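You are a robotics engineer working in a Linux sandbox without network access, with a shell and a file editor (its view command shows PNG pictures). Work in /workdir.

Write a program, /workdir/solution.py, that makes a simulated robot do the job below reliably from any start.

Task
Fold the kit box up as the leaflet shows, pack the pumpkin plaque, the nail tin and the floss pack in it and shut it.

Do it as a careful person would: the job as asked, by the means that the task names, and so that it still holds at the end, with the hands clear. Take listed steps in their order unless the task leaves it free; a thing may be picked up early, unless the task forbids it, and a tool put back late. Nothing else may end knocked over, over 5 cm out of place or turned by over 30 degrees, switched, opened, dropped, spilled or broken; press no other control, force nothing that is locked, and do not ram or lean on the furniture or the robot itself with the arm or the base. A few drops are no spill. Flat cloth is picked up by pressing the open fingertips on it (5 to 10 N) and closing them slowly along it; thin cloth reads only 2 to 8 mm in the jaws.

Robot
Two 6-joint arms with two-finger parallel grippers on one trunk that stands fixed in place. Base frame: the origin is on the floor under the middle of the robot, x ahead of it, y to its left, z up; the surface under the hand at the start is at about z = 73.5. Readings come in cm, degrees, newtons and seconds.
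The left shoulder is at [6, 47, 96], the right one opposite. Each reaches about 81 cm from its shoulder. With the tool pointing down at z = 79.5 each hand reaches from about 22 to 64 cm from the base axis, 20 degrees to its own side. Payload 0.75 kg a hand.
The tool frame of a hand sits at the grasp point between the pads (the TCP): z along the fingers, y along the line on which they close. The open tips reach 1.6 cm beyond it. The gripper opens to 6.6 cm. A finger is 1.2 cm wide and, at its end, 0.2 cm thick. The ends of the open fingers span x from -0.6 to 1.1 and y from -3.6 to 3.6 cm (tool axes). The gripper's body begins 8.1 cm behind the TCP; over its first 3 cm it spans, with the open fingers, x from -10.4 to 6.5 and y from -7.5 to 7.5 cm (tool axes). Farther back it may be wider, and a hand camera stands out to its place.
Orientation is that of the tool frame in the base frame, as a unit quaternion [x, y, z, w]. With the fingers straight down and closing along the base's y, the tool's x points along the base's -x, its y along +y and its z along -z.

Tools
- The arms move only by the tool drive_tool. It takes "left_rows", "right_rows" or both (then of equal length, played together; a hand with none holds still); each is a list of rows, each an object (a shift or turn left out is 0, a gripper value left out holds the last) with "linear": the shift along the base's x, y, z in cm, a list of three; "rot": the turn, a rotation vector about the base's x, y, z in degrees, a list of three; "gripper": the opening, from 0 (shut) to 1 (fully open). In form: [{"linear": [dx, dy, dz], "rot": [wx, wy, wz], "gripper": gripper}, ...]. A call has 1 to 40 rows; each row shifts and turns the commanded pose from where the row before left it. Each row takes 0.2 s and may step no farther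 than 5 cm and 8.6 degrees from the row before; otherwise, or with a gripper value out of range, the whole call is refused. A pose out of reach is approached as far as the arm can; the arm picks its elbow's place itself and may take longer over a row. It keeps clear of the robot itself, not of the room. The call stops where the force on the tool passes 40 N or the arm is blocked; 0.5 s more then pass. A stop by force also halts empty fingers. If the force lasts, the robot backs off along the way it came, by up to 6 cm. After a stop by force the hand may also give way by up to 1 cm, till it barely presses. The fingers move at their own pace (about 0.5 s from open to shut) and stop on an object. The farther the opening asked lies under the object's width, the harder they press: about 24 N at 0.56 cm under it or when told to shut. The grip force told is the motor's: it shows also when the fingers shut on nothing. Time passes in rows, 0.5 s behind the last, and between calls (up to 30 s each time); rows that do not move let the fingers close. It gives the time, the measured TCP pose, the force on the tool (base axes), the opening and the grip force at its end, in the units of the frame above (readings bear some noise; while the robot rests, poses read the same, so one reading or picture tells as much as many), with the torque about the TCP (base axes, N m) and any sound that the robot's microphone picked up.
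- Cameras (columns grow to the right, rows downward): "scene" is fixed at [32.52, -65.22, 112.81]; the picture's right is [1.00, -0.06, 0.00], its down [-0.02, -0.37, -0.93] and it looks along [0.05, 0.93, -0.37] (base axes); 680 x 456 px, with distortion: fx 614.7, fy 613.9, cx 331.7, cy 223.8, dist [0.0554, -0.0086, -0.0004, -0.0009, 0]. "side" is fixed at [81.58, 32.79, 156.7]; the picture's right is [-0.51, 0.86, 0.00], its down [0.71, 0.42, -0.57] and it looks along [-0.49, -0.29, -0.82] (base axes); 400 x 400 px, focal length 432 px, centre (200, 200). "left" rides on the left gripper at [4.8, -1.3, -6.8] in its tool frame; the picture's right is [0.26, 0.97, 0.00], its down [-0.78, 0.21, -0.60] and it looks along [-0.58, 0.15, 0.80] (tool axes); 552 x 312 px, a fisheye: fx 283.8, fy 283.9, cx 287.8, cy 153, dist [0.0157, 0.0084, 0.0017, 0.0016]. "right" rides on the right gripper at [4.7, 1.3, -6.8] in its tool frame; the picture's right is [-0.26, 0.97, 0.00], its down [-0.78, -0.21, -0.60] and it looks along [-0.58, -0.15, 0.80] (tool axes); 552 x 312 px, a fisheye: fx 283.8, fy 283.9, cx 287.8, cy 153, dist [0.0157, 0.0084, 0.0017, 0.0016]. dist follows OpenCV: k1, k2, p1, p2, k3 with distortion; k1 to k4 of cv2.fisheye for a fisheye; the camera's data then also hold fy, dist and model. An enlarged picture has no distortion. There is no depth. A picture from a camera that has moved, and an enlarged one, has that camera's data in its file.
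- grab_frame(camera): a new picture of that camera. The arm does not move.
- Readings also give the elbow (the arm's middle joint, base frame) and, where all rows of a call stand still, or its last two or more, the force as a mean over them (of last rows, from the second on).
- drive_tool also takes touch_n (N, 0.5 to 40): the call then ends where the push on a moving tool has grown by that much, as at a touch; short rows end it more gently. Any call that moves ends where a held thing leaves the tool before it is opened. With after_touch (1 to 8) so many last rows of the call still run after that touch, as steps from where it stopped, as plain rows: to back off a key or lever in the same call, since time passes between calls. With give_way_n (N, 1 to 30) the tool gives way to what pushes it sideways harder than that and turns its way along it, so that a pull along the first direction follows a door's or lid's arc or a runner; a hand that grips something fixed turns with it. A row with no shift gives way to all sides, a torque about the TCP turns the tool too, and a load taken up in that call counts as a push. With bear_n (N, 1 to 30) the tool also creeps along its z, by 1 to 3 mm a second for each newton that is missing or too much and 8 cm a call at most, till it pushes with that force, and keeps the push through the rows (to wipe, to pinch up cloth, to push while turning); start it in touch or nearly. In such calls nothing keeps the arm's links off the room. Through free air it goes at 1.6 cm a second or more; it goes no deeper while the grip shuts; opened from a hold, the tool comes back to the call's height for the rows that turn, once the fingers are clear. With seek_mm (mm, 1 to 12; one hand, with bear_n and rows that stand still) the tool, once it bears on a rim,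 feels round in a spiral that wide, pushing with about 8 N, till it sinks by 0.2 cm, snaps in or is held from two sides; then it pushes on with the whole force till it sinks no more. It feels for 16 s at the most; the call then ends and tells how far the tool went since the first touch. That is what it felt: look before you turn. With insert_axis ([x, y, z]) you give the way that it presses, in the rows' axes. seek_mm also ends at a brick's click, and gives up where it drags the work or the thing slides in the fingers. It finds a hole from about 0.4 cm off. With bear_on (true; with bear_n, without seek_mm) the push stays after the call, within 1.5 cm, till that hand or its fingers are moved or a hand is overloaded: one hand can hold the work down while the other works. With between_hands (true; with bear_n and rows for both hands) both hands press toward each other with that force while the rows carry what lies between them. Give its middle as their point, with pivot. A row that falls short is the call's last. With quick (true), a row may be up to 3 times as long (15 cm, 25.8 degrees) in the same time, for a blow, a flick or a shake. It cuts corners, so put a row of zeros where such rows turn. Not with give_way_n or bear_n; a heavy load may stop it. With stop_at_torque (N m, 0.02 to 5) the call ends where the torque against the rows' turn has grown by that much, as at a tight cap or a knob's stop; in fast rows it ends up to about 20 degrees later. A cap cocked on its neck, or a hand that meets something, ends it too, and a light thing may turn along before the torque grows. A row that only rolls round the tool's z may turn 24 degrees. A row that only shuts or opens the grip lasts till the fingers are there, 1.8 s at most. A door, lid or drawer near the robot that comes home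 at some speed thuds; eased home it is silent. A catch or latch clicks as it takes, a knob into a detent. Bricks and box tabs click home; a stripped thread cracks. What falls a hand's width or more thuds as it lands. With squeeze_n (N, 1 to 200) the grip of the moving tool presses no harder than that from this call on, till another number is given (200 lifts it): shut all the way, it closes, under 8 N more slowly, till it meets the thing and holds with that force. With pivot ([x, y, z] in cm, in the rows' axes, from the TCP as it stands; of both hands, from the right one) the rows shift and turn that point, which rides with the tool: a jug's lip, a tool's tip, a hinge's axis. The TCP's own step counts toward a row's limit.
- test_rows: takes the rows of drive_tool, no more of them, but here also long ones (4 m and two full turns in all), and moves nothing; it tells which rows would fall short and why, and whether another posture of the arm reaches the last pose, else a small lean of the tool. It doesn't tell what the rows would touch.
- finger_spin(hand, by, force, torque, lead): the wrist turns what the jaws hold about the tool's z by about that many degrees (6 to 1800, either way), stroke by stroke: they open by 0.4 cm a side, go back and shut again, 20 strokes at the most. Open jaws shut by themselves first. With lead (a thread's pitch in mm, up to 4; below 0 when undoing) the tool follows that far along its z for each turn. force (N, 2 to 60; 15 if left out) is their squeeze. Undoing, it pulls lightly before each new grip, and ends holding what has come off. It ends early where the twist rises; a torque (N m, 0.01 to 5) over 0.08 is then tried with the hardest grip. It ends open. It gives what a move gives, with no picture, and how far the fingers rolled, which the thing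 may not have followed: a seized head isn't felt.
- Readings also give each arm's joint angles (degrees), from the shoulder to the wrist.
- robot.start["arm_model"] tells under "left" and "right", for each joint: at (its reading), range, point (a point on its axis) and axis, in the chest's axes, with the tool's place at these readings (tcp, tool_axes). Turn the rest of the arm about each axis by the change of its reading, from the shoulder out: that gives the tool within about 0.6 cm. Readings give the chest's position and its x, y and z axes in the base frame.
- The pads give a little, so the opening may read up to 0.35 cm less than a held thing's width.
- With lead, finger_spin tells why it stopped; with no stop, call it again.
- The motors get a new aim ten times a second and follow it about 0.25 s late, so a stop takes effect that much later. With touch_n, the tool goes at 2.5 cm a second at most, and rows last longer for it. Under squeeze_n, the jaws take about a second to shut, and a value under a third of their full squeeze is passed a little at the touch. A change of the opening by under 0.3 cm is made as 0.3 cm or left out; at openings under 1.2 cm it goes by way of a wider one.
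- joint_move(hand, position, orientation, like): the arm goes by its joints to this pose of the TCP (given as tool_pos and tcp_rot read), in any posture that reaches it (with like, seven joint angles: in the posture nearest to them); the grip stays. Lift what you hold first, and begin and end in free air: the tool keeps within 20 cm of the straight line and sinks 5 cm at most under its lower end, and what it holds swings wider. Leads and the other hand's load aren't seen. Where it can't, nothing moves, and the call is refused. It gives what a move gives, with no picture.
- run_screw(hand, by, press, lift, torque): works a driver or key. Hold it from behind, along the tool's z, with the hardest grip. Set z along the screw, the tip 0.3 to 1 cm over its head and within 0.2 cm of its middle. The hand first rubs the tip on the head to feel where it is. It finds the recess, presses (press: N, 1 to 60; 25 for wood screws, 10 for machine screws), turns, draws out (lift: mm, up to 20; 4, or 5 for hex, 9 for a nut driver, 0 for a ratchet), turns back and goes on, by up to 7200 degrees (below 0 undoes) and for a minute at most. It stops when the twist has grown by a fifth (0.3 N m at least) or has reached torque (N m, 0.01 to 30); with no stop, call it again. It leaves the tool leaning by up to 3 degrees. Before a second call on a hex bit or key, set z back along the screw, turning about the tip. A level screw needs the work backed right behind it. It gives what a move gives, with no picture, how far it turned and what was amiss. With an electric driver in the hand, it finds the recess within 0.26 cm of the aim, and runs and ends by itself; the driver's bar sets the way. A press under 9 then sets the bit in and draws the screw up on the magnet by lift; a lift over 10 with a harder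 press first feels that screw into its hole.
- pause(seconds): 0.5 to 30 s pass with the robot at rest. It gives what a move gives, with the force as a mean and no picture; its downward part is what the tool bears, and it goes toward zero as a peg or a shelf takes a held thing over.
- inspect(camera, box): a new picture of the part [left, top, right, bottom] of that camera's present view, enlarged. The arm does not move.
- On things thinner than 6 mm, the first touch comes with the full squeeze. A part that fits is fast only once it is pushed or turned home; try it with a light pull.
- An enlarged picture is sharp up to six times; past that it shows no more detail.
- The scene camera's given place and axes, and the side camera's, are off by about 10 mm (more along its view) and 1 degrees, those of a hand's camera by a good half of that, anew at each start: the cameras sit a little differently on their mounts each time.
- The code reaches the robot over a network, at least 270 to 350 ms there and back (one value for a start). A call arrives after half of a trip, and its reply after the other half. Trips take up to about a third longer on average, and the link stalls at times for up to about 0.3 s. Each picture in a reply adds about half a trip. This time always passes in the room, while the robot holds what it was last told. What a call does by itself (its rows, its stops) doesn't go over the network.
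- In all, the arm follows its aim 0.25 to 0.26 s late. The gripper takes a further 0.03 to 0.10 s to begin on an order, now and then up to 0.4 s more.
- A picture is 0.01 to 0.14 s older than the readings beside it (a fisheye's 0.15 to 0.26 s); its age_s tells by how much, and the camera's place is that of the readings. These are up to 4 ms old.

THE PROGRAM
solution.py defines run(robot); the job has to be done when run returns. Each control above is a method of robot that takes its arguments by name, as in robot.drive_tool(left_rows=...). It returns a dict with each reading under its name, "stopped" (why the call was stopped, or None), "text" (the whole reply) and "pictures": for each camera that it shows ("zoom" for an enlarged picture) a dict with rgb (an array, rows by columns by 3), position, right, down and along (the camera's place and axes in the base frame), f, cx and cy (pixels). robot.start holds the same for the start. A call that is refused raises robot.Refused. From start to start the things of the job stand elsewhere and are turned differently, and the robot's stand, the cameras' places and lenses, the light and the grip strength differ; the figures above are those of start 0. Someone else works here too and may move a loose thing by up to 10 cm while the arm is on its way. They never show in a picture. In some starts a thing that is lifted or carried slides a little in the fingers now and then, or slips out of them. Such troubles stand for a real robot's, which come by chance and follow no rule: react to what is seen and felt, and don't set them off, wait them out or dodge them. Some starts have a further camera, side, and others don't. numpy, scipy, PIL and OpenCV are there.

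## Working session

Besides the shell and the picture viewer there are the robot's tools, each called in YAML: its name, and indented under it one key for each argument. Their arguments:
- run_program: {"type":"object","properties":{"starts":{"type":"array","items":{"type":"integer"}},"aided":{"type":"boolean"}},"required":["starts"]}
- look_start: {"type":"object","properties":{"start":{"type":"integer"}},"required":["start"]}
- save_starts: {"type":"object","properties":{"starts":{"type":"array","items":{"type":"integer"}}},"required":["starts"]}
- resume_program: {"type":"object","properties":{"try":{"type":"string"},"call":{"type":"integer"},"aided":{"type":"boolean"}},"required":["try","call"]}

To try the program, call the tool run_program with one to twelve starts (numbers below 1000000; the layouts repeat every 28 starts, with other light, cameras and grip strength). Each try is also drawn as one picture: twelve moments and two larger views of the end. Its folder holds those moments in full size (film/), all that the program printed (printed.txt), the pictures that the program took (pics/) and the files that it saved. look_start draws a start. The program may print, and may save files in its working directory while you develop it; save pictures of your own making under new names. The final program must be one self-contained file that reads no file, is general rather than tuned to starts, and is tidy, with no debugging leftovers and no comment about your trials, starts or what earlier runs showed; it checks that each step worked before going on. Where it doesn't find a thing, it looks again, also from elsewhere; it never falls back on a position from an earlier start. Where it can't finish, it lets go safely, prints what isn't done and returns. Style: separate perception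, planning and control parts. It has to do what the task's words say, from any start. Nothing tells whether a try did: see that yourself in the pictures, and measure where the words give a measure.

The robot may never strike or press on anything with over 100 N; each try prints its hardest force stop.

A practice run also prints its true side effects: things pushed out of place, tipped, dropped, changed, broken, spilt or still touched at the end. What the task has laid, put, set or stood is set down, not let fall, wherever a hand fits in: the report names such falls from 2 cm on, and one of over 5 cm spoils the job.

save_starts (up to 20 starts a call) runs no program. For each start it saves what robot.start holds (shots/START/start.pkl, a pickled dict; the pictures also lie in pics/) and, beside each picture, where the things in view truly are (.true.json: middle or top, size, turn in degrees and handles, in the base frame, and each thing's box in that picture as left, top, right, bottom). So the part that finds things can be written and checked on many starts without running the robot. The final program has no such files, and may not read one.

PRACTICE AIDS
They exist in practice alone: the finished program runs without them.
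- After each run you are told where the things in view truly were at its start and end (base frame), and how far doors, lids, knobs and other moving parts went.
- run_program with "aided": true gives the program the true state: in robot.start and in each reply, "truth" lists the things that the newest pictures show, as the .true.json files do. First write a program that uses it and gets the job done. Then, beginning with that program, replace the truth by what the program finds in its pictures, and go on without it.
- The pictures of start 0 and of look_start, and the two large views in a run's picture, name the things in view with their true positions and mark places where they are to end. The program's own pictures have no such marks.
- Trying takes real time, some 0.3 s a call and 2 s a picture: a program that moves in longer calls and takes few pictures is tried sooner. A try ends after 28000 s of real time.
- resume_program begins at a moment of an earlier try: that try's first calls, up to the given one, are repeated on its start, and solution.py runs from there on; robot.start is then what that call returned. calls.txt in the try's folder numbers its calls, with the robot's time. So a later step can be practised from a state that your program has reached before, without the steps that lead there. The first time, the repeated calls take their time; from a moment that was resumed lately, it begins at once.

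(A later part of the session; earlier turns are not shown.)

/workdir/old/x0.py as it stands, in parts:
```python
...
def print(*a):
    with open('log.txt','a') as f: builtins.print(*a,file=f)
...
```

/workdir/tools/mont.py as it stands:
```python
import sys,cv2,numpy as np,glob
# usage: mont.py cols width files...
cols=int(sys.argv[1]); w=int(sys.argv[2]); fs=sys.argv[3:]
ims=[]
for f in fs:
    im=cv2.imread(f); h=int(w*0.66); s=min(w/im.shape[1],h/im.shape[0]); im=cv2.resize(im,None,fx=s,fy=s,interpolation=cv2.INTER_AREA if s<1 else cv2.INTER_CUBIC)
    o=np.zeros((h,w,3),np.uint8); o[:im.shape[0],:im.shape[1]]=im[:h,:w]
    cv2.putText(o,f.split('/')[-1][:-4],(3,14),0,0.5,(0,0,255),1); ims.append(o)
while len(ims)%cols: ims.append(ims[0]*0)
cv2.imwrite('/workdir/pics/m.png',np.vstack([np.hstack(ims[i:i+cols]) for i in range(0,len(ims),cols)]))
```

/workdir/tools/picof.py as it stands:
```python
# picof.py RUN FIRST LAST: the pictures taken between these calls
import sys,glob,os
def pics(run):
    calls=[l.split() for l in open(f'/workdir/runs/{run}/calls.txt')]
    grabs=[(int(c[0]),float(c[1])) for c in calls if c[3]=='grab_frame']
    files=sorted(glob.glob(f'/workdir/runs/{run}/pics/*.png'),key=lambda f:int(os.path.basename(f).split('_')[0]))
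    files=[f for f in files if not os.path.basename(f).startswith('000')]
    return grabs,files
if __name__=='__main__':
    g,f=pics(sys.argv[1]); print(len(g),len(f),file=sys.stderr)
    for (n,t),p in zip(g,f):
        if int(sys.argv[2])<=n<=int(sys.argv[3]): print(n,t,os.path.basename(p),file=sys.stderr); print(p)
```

View /workdir/pics/m.png

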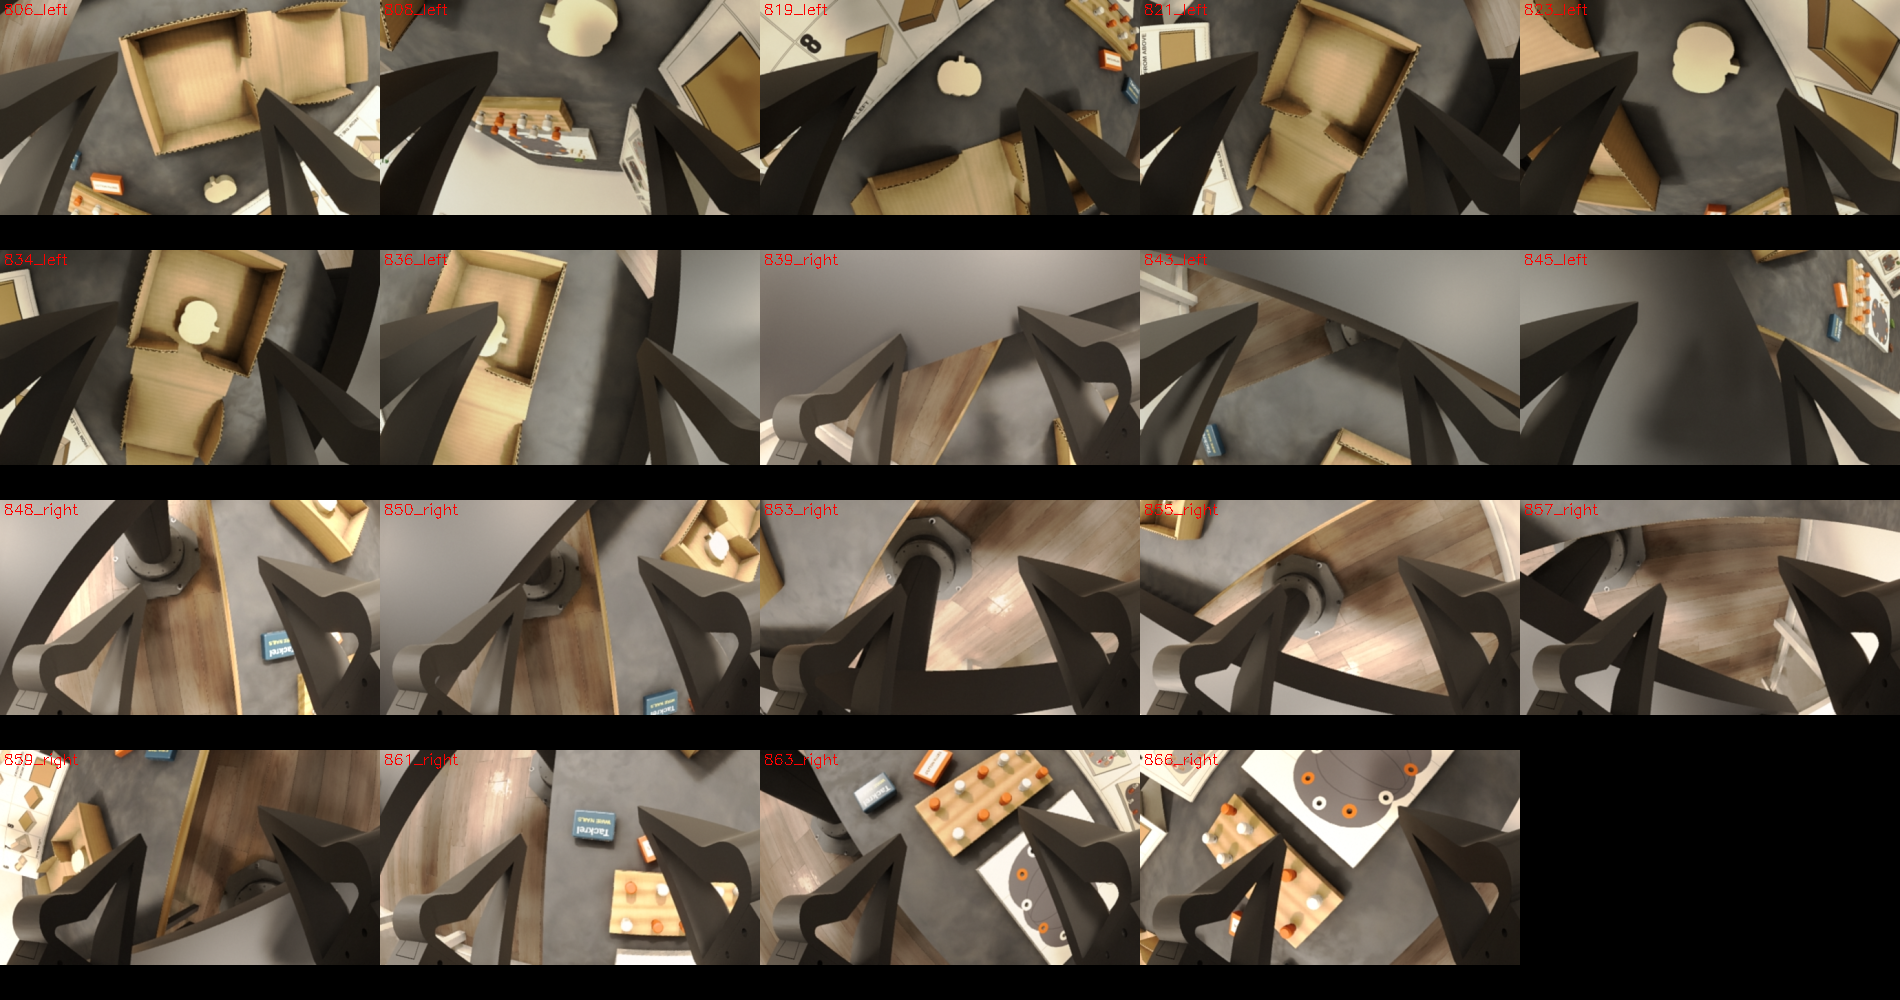

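```bash
cd /workdir && python3 tools/picof.py 094_start59 880 1100 2>&1 >/tmp/l.txt | awk '{printf "%s ",$1"="$3}'; echo; python3 tools/mont.py 7 275 $(cat /tmp/l.txt | tail -49); sed -n 880,1094p runs/094_start59/calls.txt | awk '{printf "%s", substr($4,1,1)}'
```

```text
208= 880=947_left.png 891=958_left.png 893=960_left.png 895=963_left.png 897=965_left.png 899=967_left.png 901=969_left.png 912=980_left.png 914=982_left.png 916=984_left.png 918=986_left.png 920=988_left.png 922=990_left.png 933=1001_left.png 935=1003_left.png 937=1005_left.png 939=1007_left.png 941=1009_left.png 943=1011_left.png 945=1013_left.png 947=1015_left.png 949=1017_left.png 951=1019_left.png 959=1028_left.png 961=1030_left.png 964=1033_left.png 966=1035_left.png 968=1037_left.png 970=1039_left.png 972=1041_left.png 974=1043_left.png 976=1045_left.png 979=1048_right.png 982=1051_left.png 985=1054_right.png 988=1057_left.png 990=1059_left.png 992=1061_left.png 995=1064_left.png 998=1068_right.png 1001=1071_left.png 1004=1074_right.png 1010=1080_left.png 1012=1082_left.png 1014=1084_left.png 1016=1086_left.png 1018=1088_left.png 1020=1090_left.png 1022=1092_left.png 1024=1094_left.png 1027=1097_right.png 1030=1100_left.png 1033=1103_right.png 1036=1106_left.png 1038=1108_left.png 1040=1110_left.png 1043=1114_left.png 1046=1117_right.png 1049=1120_left.png 1052=1123_right.png 1058=1129_left.png 1060=1131_left.png 1062=1133_left.png 1064=1135_left.png 1066=1137_left.png 1068=1139_left.png 1070=1141_left.png 1072=1143_left.png 1075=1146_right.png 1079=1150_left.png 1083=1154_right.png 1086=1157_left.png 1088=1159_left.png 1090=1162_left.png 
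gddddddddddgdgdgdgdgdgddddddddddgdgdgdgdgdgddddddddddgdgdgdgdgdgdgdgdgdgdddddddgdgddgdgdgdgdgdgdgddgddgddgddgdgdgddgddgddgddgddjddgdgdgdgdgdgdgdgddgddgddgddgdgdgddgddgddgddgddjddgdgdgdgdgdgdgdgddgdddgdddgddgdgdgddjd
```

View /workdir/pics/m.png

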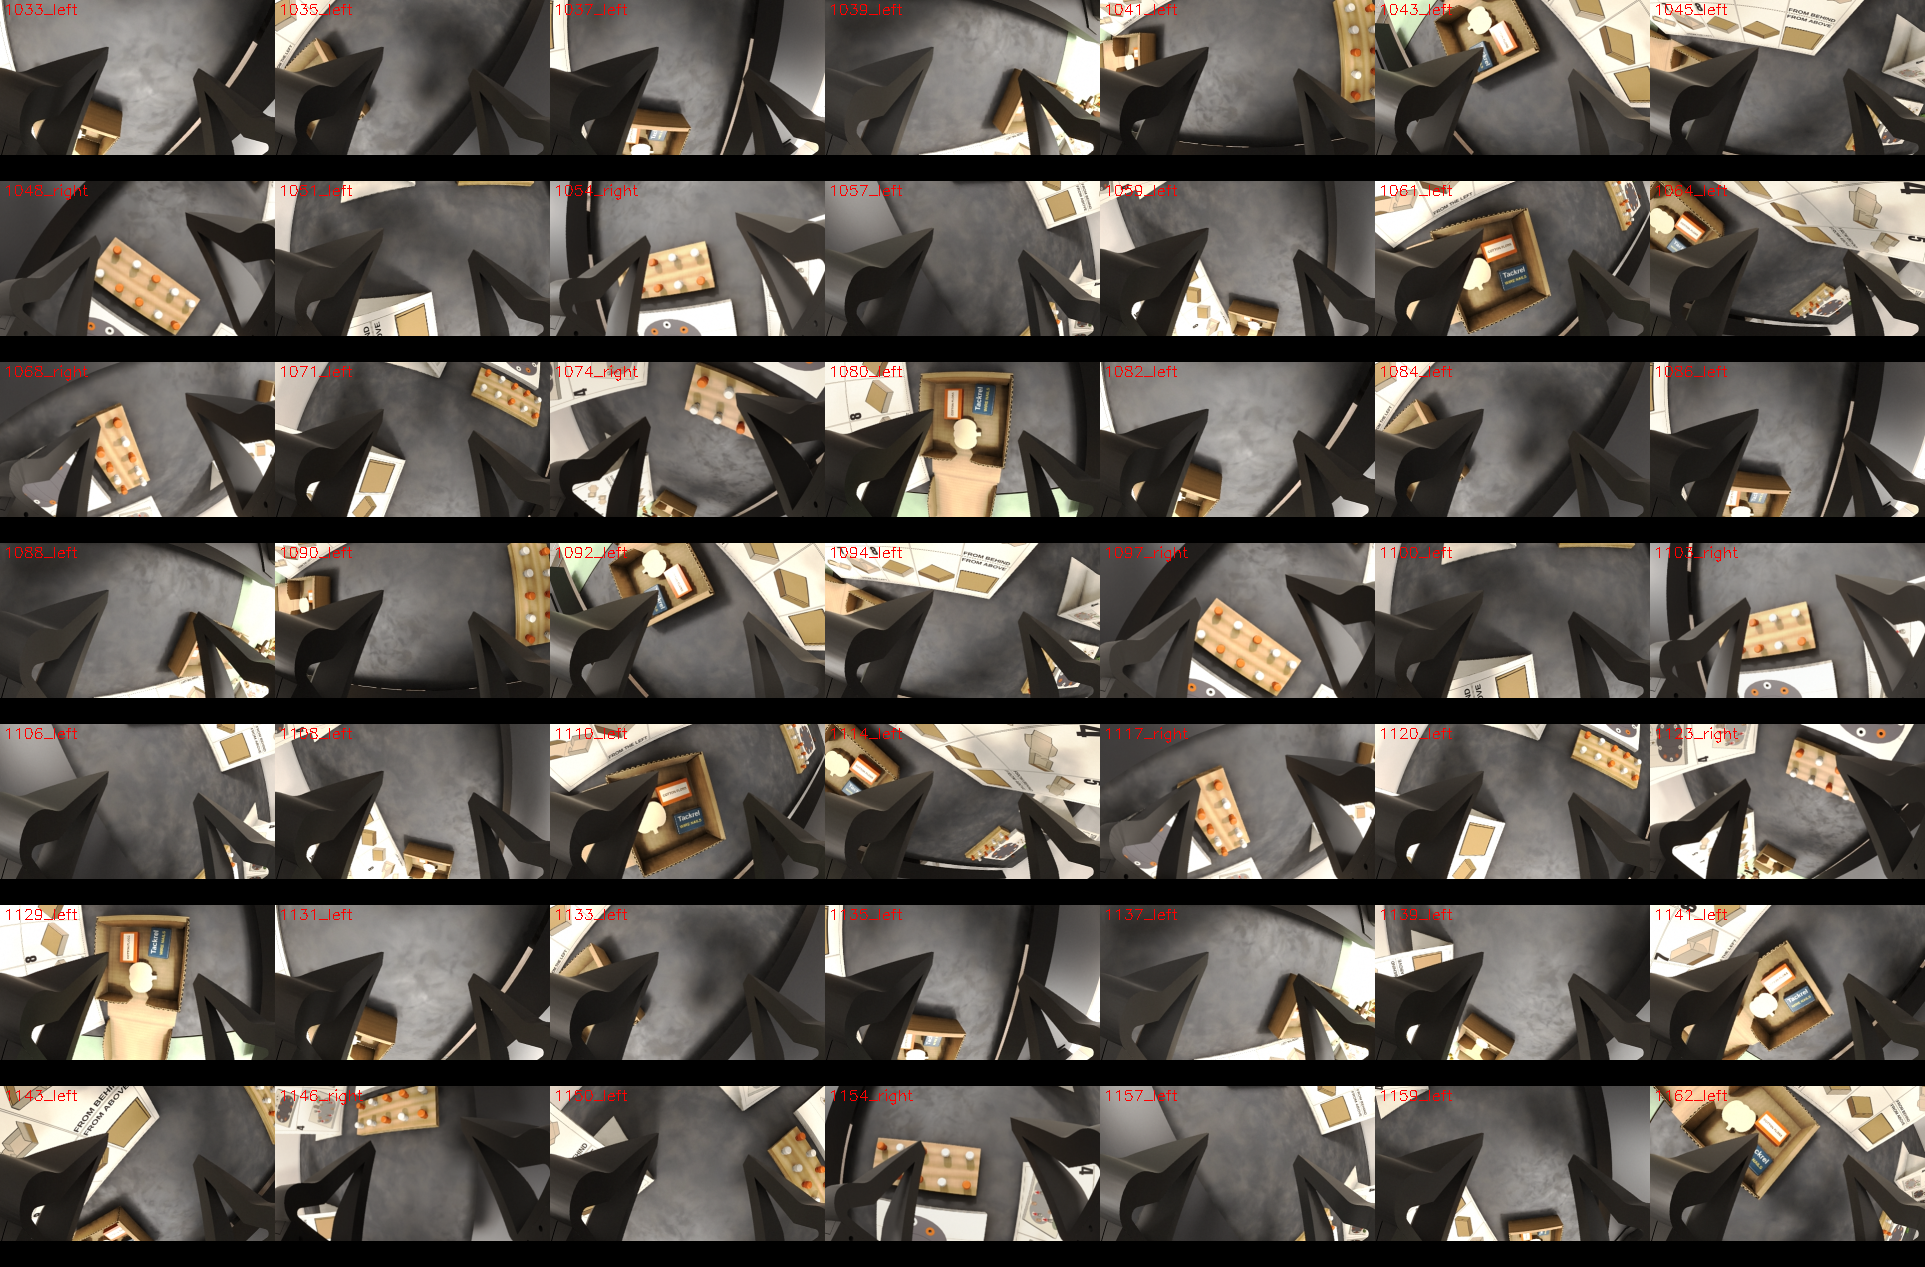

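```bash
cd /workdir && cat > tools/peek.py <<'EOF'
def run(robot):
    s = robot.start
    print(s['stopped'])
    print({k: v for k, v in s.items() if k.startswith('left_') or k == 'time'})
    print([(t['name'][8:], round(t['now'])) for t in s.get('truth', []) if 'now' in t], [(t['centre'], t['yaw']) for t in s.get('truth', []) if t['name'] == 'kit box'])
    robot.grab_frame(camera='left'); robot.grab_frame(camera='scene')
EOF
cp tools/peek.py solution.py; for r in 366,388 655,681; do sed -n ${r}p runs/094_start73/calls.txt | awk '{printf "%s:%.1f%s ", $1, $2-p, substr($4,1,1); p=$2}'; echo; done
```

```text
366:1011.4d 367:3.6d 368:2.1d 369:5.4d 370:4.1d 371:0.3g 372:4.2d 373:0.4g 374:13.8d 375:2.0d 376:3.3d 377:4.4d 378:2.3d 379:3.4d 380:0.4g 381:9.2d 382:1.5d 383:1.9d 384:1.3d 385:1.7d 386:1.9d 387:1.1j 388:3.4d 
655:1806.1d 656:1.1d 657:2.0d 658:1.1d 659:1.0d 660:1.5d 661:1.7d 662:1.3d 663:2.2d 664:2.6d 665:2.5d 666:2.3d 667:2.1d 668:4.4d 669:3.7d 670:0.4g 671:4.0d 672:2.1d 673:1.6d 674:1.1d 675:2.4d 676:2.9d 677:2.9d 678:1.7d 679:1.6d 680:1.1j 681:4.0d 
```

resume_program:
  try: "094_start73"
  call: 384
  aided: true

```text
start 73: the program ran to its end; ended at 1076 s after 2 calls; force stops 1, the hardest at 168 N; side effects: kit is still touched; picture: runs/096_start73/film.png
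truly, at the start (base frame, cm): kit box middle [33.7, 17.0, 73.6], turned -23.0 degrees; pumpkin plaque middle [46.5, -11.0, 74.3], turned 54.0 degrees; kit box inside top [33.8, 17.1, 73.8], turned -23.0 degrees; nail tin middle [23.3, -8.4, 74.3], turned 24.0 degrees; floss pack middle [49.6, 4.4, 74.3], turned -170.0 degrees; string pin middle [34.8, -18.6, 75.9], turned -90.0 degrees; string pin middle [30.8, -18.6, 75.9], turned -90.0 degrees; string pin middle [38.8, -18.6, 75.9], turned -90.0 degrees; string pin middle [26.8, -18.6, 75.9], turned -90.0 degrees; string pin middle [34.8, -23.4, 75.9], turned -90.0 degrees; string pin middle [30.8, -23.4, 75.9], turned -90.0 degrees; string pin middle [42.8, -18.6, 75.9], turned -90.0 degrees; string pin middle [38.8, -23.4, 75.9], turned -90.0 degrees; string pin middle [26.8, -23.4, 75.9], turned -90.0 degrees; pin holder middle [34.8, -21.0, 74.5], turned -90.0 degrees; string pin middle [42.8, -23.4, 75.9], turned -90.0 degrees
truly, at the end (base frame, cm): kit box middle [45.3, 28.2, 73.6], turned 27.0 degrees; pumpkin plaque middle [46.5, -11.0, 74.3], turned 54.0 degrees; kit box inside top [45.2, 28.3, 73.8], turned 27.0 degrees; nail tin middle [23.3, -8.4, 74.3], turned 24.0 degrees; floss pack middle [49.6, 4.4, 74.3], turned -170.0 degrees; kit box front wall middle [49.9, 19.0, 73.8], turned to 3.2 degrees (shut 90.0, open 0.0); kit box right front ear middle [53.4, 23.3, 76.6], turned to 75.3 degrees (shut 90.0, open 0.0); kit box wall top middle [51.3, 16.3, 74.0], turned to 1.1 degrees (shut 90.0, open 0.0); kit box left front ear middle [43.4, 19.0, 77.1], turned to 90.4 degrees (shut 90.0, open 0.0); kit box inner wall middle [52.5, 14.0, 75.3], turned to 26.2 degrees (shut 90.0, open 0.0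); kit box right side middle [52.3, 31.8, 76.3], turned to 84.7 degrees (shut 90.0, open 0.0); kit box left side middle [37.6, 24.3, 76.2], turned to 69.8 degrees (shut 90.0, open 0.0); kit box right back ear middle [46.1, 37.7, 76.6], turned to 75.1 degrees (shut 90.0, open 0.0); kit box left back ear middle [35.8, 33.2, 77.0], turned to 60.9 degrees (shut 90.0, open 0.0); kit box back wall middle [40.6, 37.4, 73.7], turned to 0.0 degrees (shut 90.0, open 0.0); leaflet middle [70.6, 8.3, 86.8], turned -91.0 degrees
truly, parts that move: kit box back wall turns from 90 (shut) to 0 (open) degrees: -0 at the start, -2.3 to 0.1 on the way, 0 at the end; kit box right side turns from 90 (shut) to 0 (open) degrees: -0 at the start, -0 to 145.9 on the way, 84.7 at the end; kit box right back ear turns from 90 (shut) to 0 (open) degrees: 0 at the start, -19.4 to 141.5 on the way, 75.1 at the end; kit box left side turns from 90 (shut) to 0 (open) degrees: -0 at the start, -0 to 145.2 on the way, 69.8 at the end; kit box left back ear turns from 90 (shut) to 0 (open) degrees: 0 at the start, -18 to 142.3 on the way, 60.9 at the end; kit box front wall turns from 90 (shut) to 0 (open) degrees: -0 at the start, -0.1 to 18.2 on the way, 3.2 at the end; kit box right front ear turns from 90 (shut) to 0 (open) degrees: -0 at the start, -19.2 to 141.8 on the way, 75.3 at the end; kit box lid turns from 90 (shut) to 0 (open) degrees: 0 at the start, -0.1 to 0.1 on the way, -0 at the end
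stopped in row 3 (left hand): the force on the tool passed its limit at 168 N (the readings are from after the stop); the commanded pose is now the measured one
{'time': 1075.0, 'left_tool_pos': [49.52, 21.76, 75.49], 'left_tcp_rot': [0.908, 0.42, 0.006, -0.007], 'left_ft_force': [2.2, -0.5, 4.0], 'left_ft_torque': [0.12, 0.24, -0.04], 'left_grip_width': 5.64, 'left_grip_force': 0.1, 'left_joint angles': [30.5, 46.0, 0.0, 78.6, -1.3, 55.6, -99.2], 'left_elbow': [28.21, 33.91, 112.51]}
[('front wall', 3), ('right front ear', 75), ('wall top', 1), ('left front ear', 90), ('inner wall', 26), ('right side', 85), ('left side', 70), ('right back ear', 75), ('left back ear', 61), ('back wall', 0)] [([45.3, 28.2, 73.6], 27.0)]
```

```bash
cd /workdir && ls runs/096_start73/pics | tail -4; python3 tools/mont.py 2 800 $(ls runs/096_start73/pics/*.png | tail -2); for d in runs/09[0-35]_*; do grep -A4 "WITHDRAW.*passed its limit" $d/log.txt | grep -v -E "^--|route|place|SOUND" | sed -E 's/WITHDRAW.*stopped in (row [0-9]+) \((.).*at ([0-9]+ N).*/W \2 \1 \3/; s/ e \[.*//' | awk -v d=$(basename $d) '/ W /{w=$0; next} w{print d, w, "->", $0; w=""}'; done | cut -c1-140
```

```text
438_left.json
438_left.png
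439_scene.json
439_scene.png
090_start15 236 W l row 9 40 N -> 241 scoop3 m2.1 in=31/27 ^58
090_start2 310 W l row 2 49 N -> 315 press13 m1.7 ls=83/84 lbe=24/23 ^51
090_start2 691 W l row 2 44 N -> 696 press22 m1.5 rw=65/67 ^67
090_start2 702 W l row 8 42 N -> 707 press22 m1.5 rw=66/68 ^103
090_start3 255 W l row 5 52 N -> 260 press13 m2.8 ls=80/82 lbe=1/-30 ^-30
090_start3 262 W l row 5 57 N -> 267 press14 m2.8 ls=81/82 lbe=1/-29 ^-29
090_start3 269 W l row 5 59 N -> 274 press14 m2.8 ls=79/80 lbe=1/-29 ^-29
090_start3 276 W l row 4 46 N -> 281 press13 m2.8 ls=79/80 lbe=1/-29 ^-29
090_start3 283 W l row 5 55 N -> 288 press13 m2.8 ls=79/80 lbe=1/-28 ^-28
090_start3 290 W l row 5 63 N -> 295 press13 m2.8 ls=79/80 lbe=1/-27 ^-27
090_start3 297 W l row 5 57 N -> 302 press13 m2.8 ls=78/80 lbe=1/-27 ^-27
090_start3 304 W l row 4 44 N -> 309 press13 m2.8 ls=77/79 lbe=1/-27 ^-27
090_start5 702 W l row 6 43 N -> 707 press20 m4.5 fl=34/38 ^53
090_start7 374 W l row 3 42 N -> 379 press20 m5.3 ls=82/84 lfe=64/63 ^63
090_start7 533 W l row 1 43 N -> 540 scoop3 m2.3 lw=-1/0 ^0
091_start16 181 W l row 3 40 N -> 186 hoist3 m4.0 rs=19/20 ^46
091_start18 618 W l row 8 40 N -> 623 hoist3 m4.4 rw=31/29 ^46
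091_start18 749 W l row 7 43 N -> 754 press20 m2.8 fl=32/32 ^32
091_start18 1004 W l row 5 42 N -> 1015 left ba=32/39 li=-2/-31 ^-19
091_start21 158 W l row 5 40 N -> 163 hoist3 m5.0 ls=37/36 ^74
091_start22 633 W l row 5 40 N -> 638 hoist3 m1.5 lw=34/34 ^70
091_start23 671 W l row 5 40 N -> 676 press23 m2.5 rw=66/66 ^117
091_start23 700 W l row 5 40 N -> 705 press22 m2.4 rw=70/70 ^120
091_start23 749 W l row 6 44 N -> 754 press20 m2.9 fl=40/41 ^52
092_start13 76 W l row 2 40 N -> 81 hoist3 m3.1 rs=23/24 ^52
092_start15 93 W l row 2 40 N -> 98 hoist3 m4.1 rs=24/23 ^52
092_start15 750 W l row 6 40 N -> 757 press22 m2.6 rw=89/91 ^166
092_start18 77 W l row 3 40 N -> 82 hoist3 m3.6 ls=26/25 ^54
092_start24 637 W r row 2 42 N -> 648 left fr=56/53 in=103/62 ^116
092_start25 695 W l row 6 44 N -> 700 press20 m2.9 fl=42/42 ^52
092_start27 458 W l row 6 40 N -> 467 left fr=1/1 in=26/31 ^31
092_start6 705 W l row 2 46 N -> 710 press20 m2.5 fl=28/26 ^28
092_start6 928 W l row 8 40 N -> 937 left ba=22/5 li=6/31 ^70
093_start30 132 W l row 2 40 N -> 137 hoist3 m2.2 rs=25/26 ^55
093_start30 235 W l row 2 40 N -> 240 hoist3 m2.6 ls=26/26 ^55
093_start33 716 W l row 9 43 N -> 721 press22 m1.3 rw=66/68 ^104
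093_start33 727 W l row 7 42 N -> 732 press22 m1.2 rw=67/69 ^103
093_start34 90 W l row 4 40 N -> 95 hoist3 m4.4 rs=29/28 ^56
093_start34 119 W l row 4 40 N -> 124 press21 m3.2 rs=65/65 ^65
093_start34 586 W l row 3 52 N -> 591 scoop3 m3.4 lw=3/1 ^1
093_start34 668 W l row 5 47 N -> 673 scoop3 m3.1 rw=20/22 ^46
093_start34 741 W l row 7 40 N -> 746 press23 m2.2 rw=67/69 ^118
093_start37 88 W l row 7 40 N -> 93 hoist3 m2.4 rs=31/30 ^61
093_start37 161 W l row 3 40 N -> 166 hoist3 m5.5 ls=23/20 ^37
093_start37 931 W l row 37 43 N -> 938 STOP stopped in row 8 (right hand): the arm was blocked (hand on the other arm); the commanded pose i
093_start52 362 W l row 9 40 N -> 367 press18 m5.0 rs=65/66 rfe=78/78 ^142
093_start52 393 W l row 2 40 N -> 398 press14 m2.8 rs=82/83 rbe=40/39 ^78
095_start59 944 W l row 23 49 N -> 956 left ba=69/51 li=28/52 ^88
095_start59 968 W l row 15 40 N -> 980 left ba=51/51 li=53/52 ^88
095_start59 992 W l row 16 48 N -> 1004 left ba=50/51 li=54/52 ^88
095_start59 1016 W l row 15 48 N -> 1028 left ba=53/51 li=51/52 ^88
095_start59 1076 W l row 19 40 N -> 1088 left ba=50/51 li=54/52 ^88
095_start64 555 W l row 3 54 N -> 560 scoop3 m3.1 lw=3/0 ^0
```

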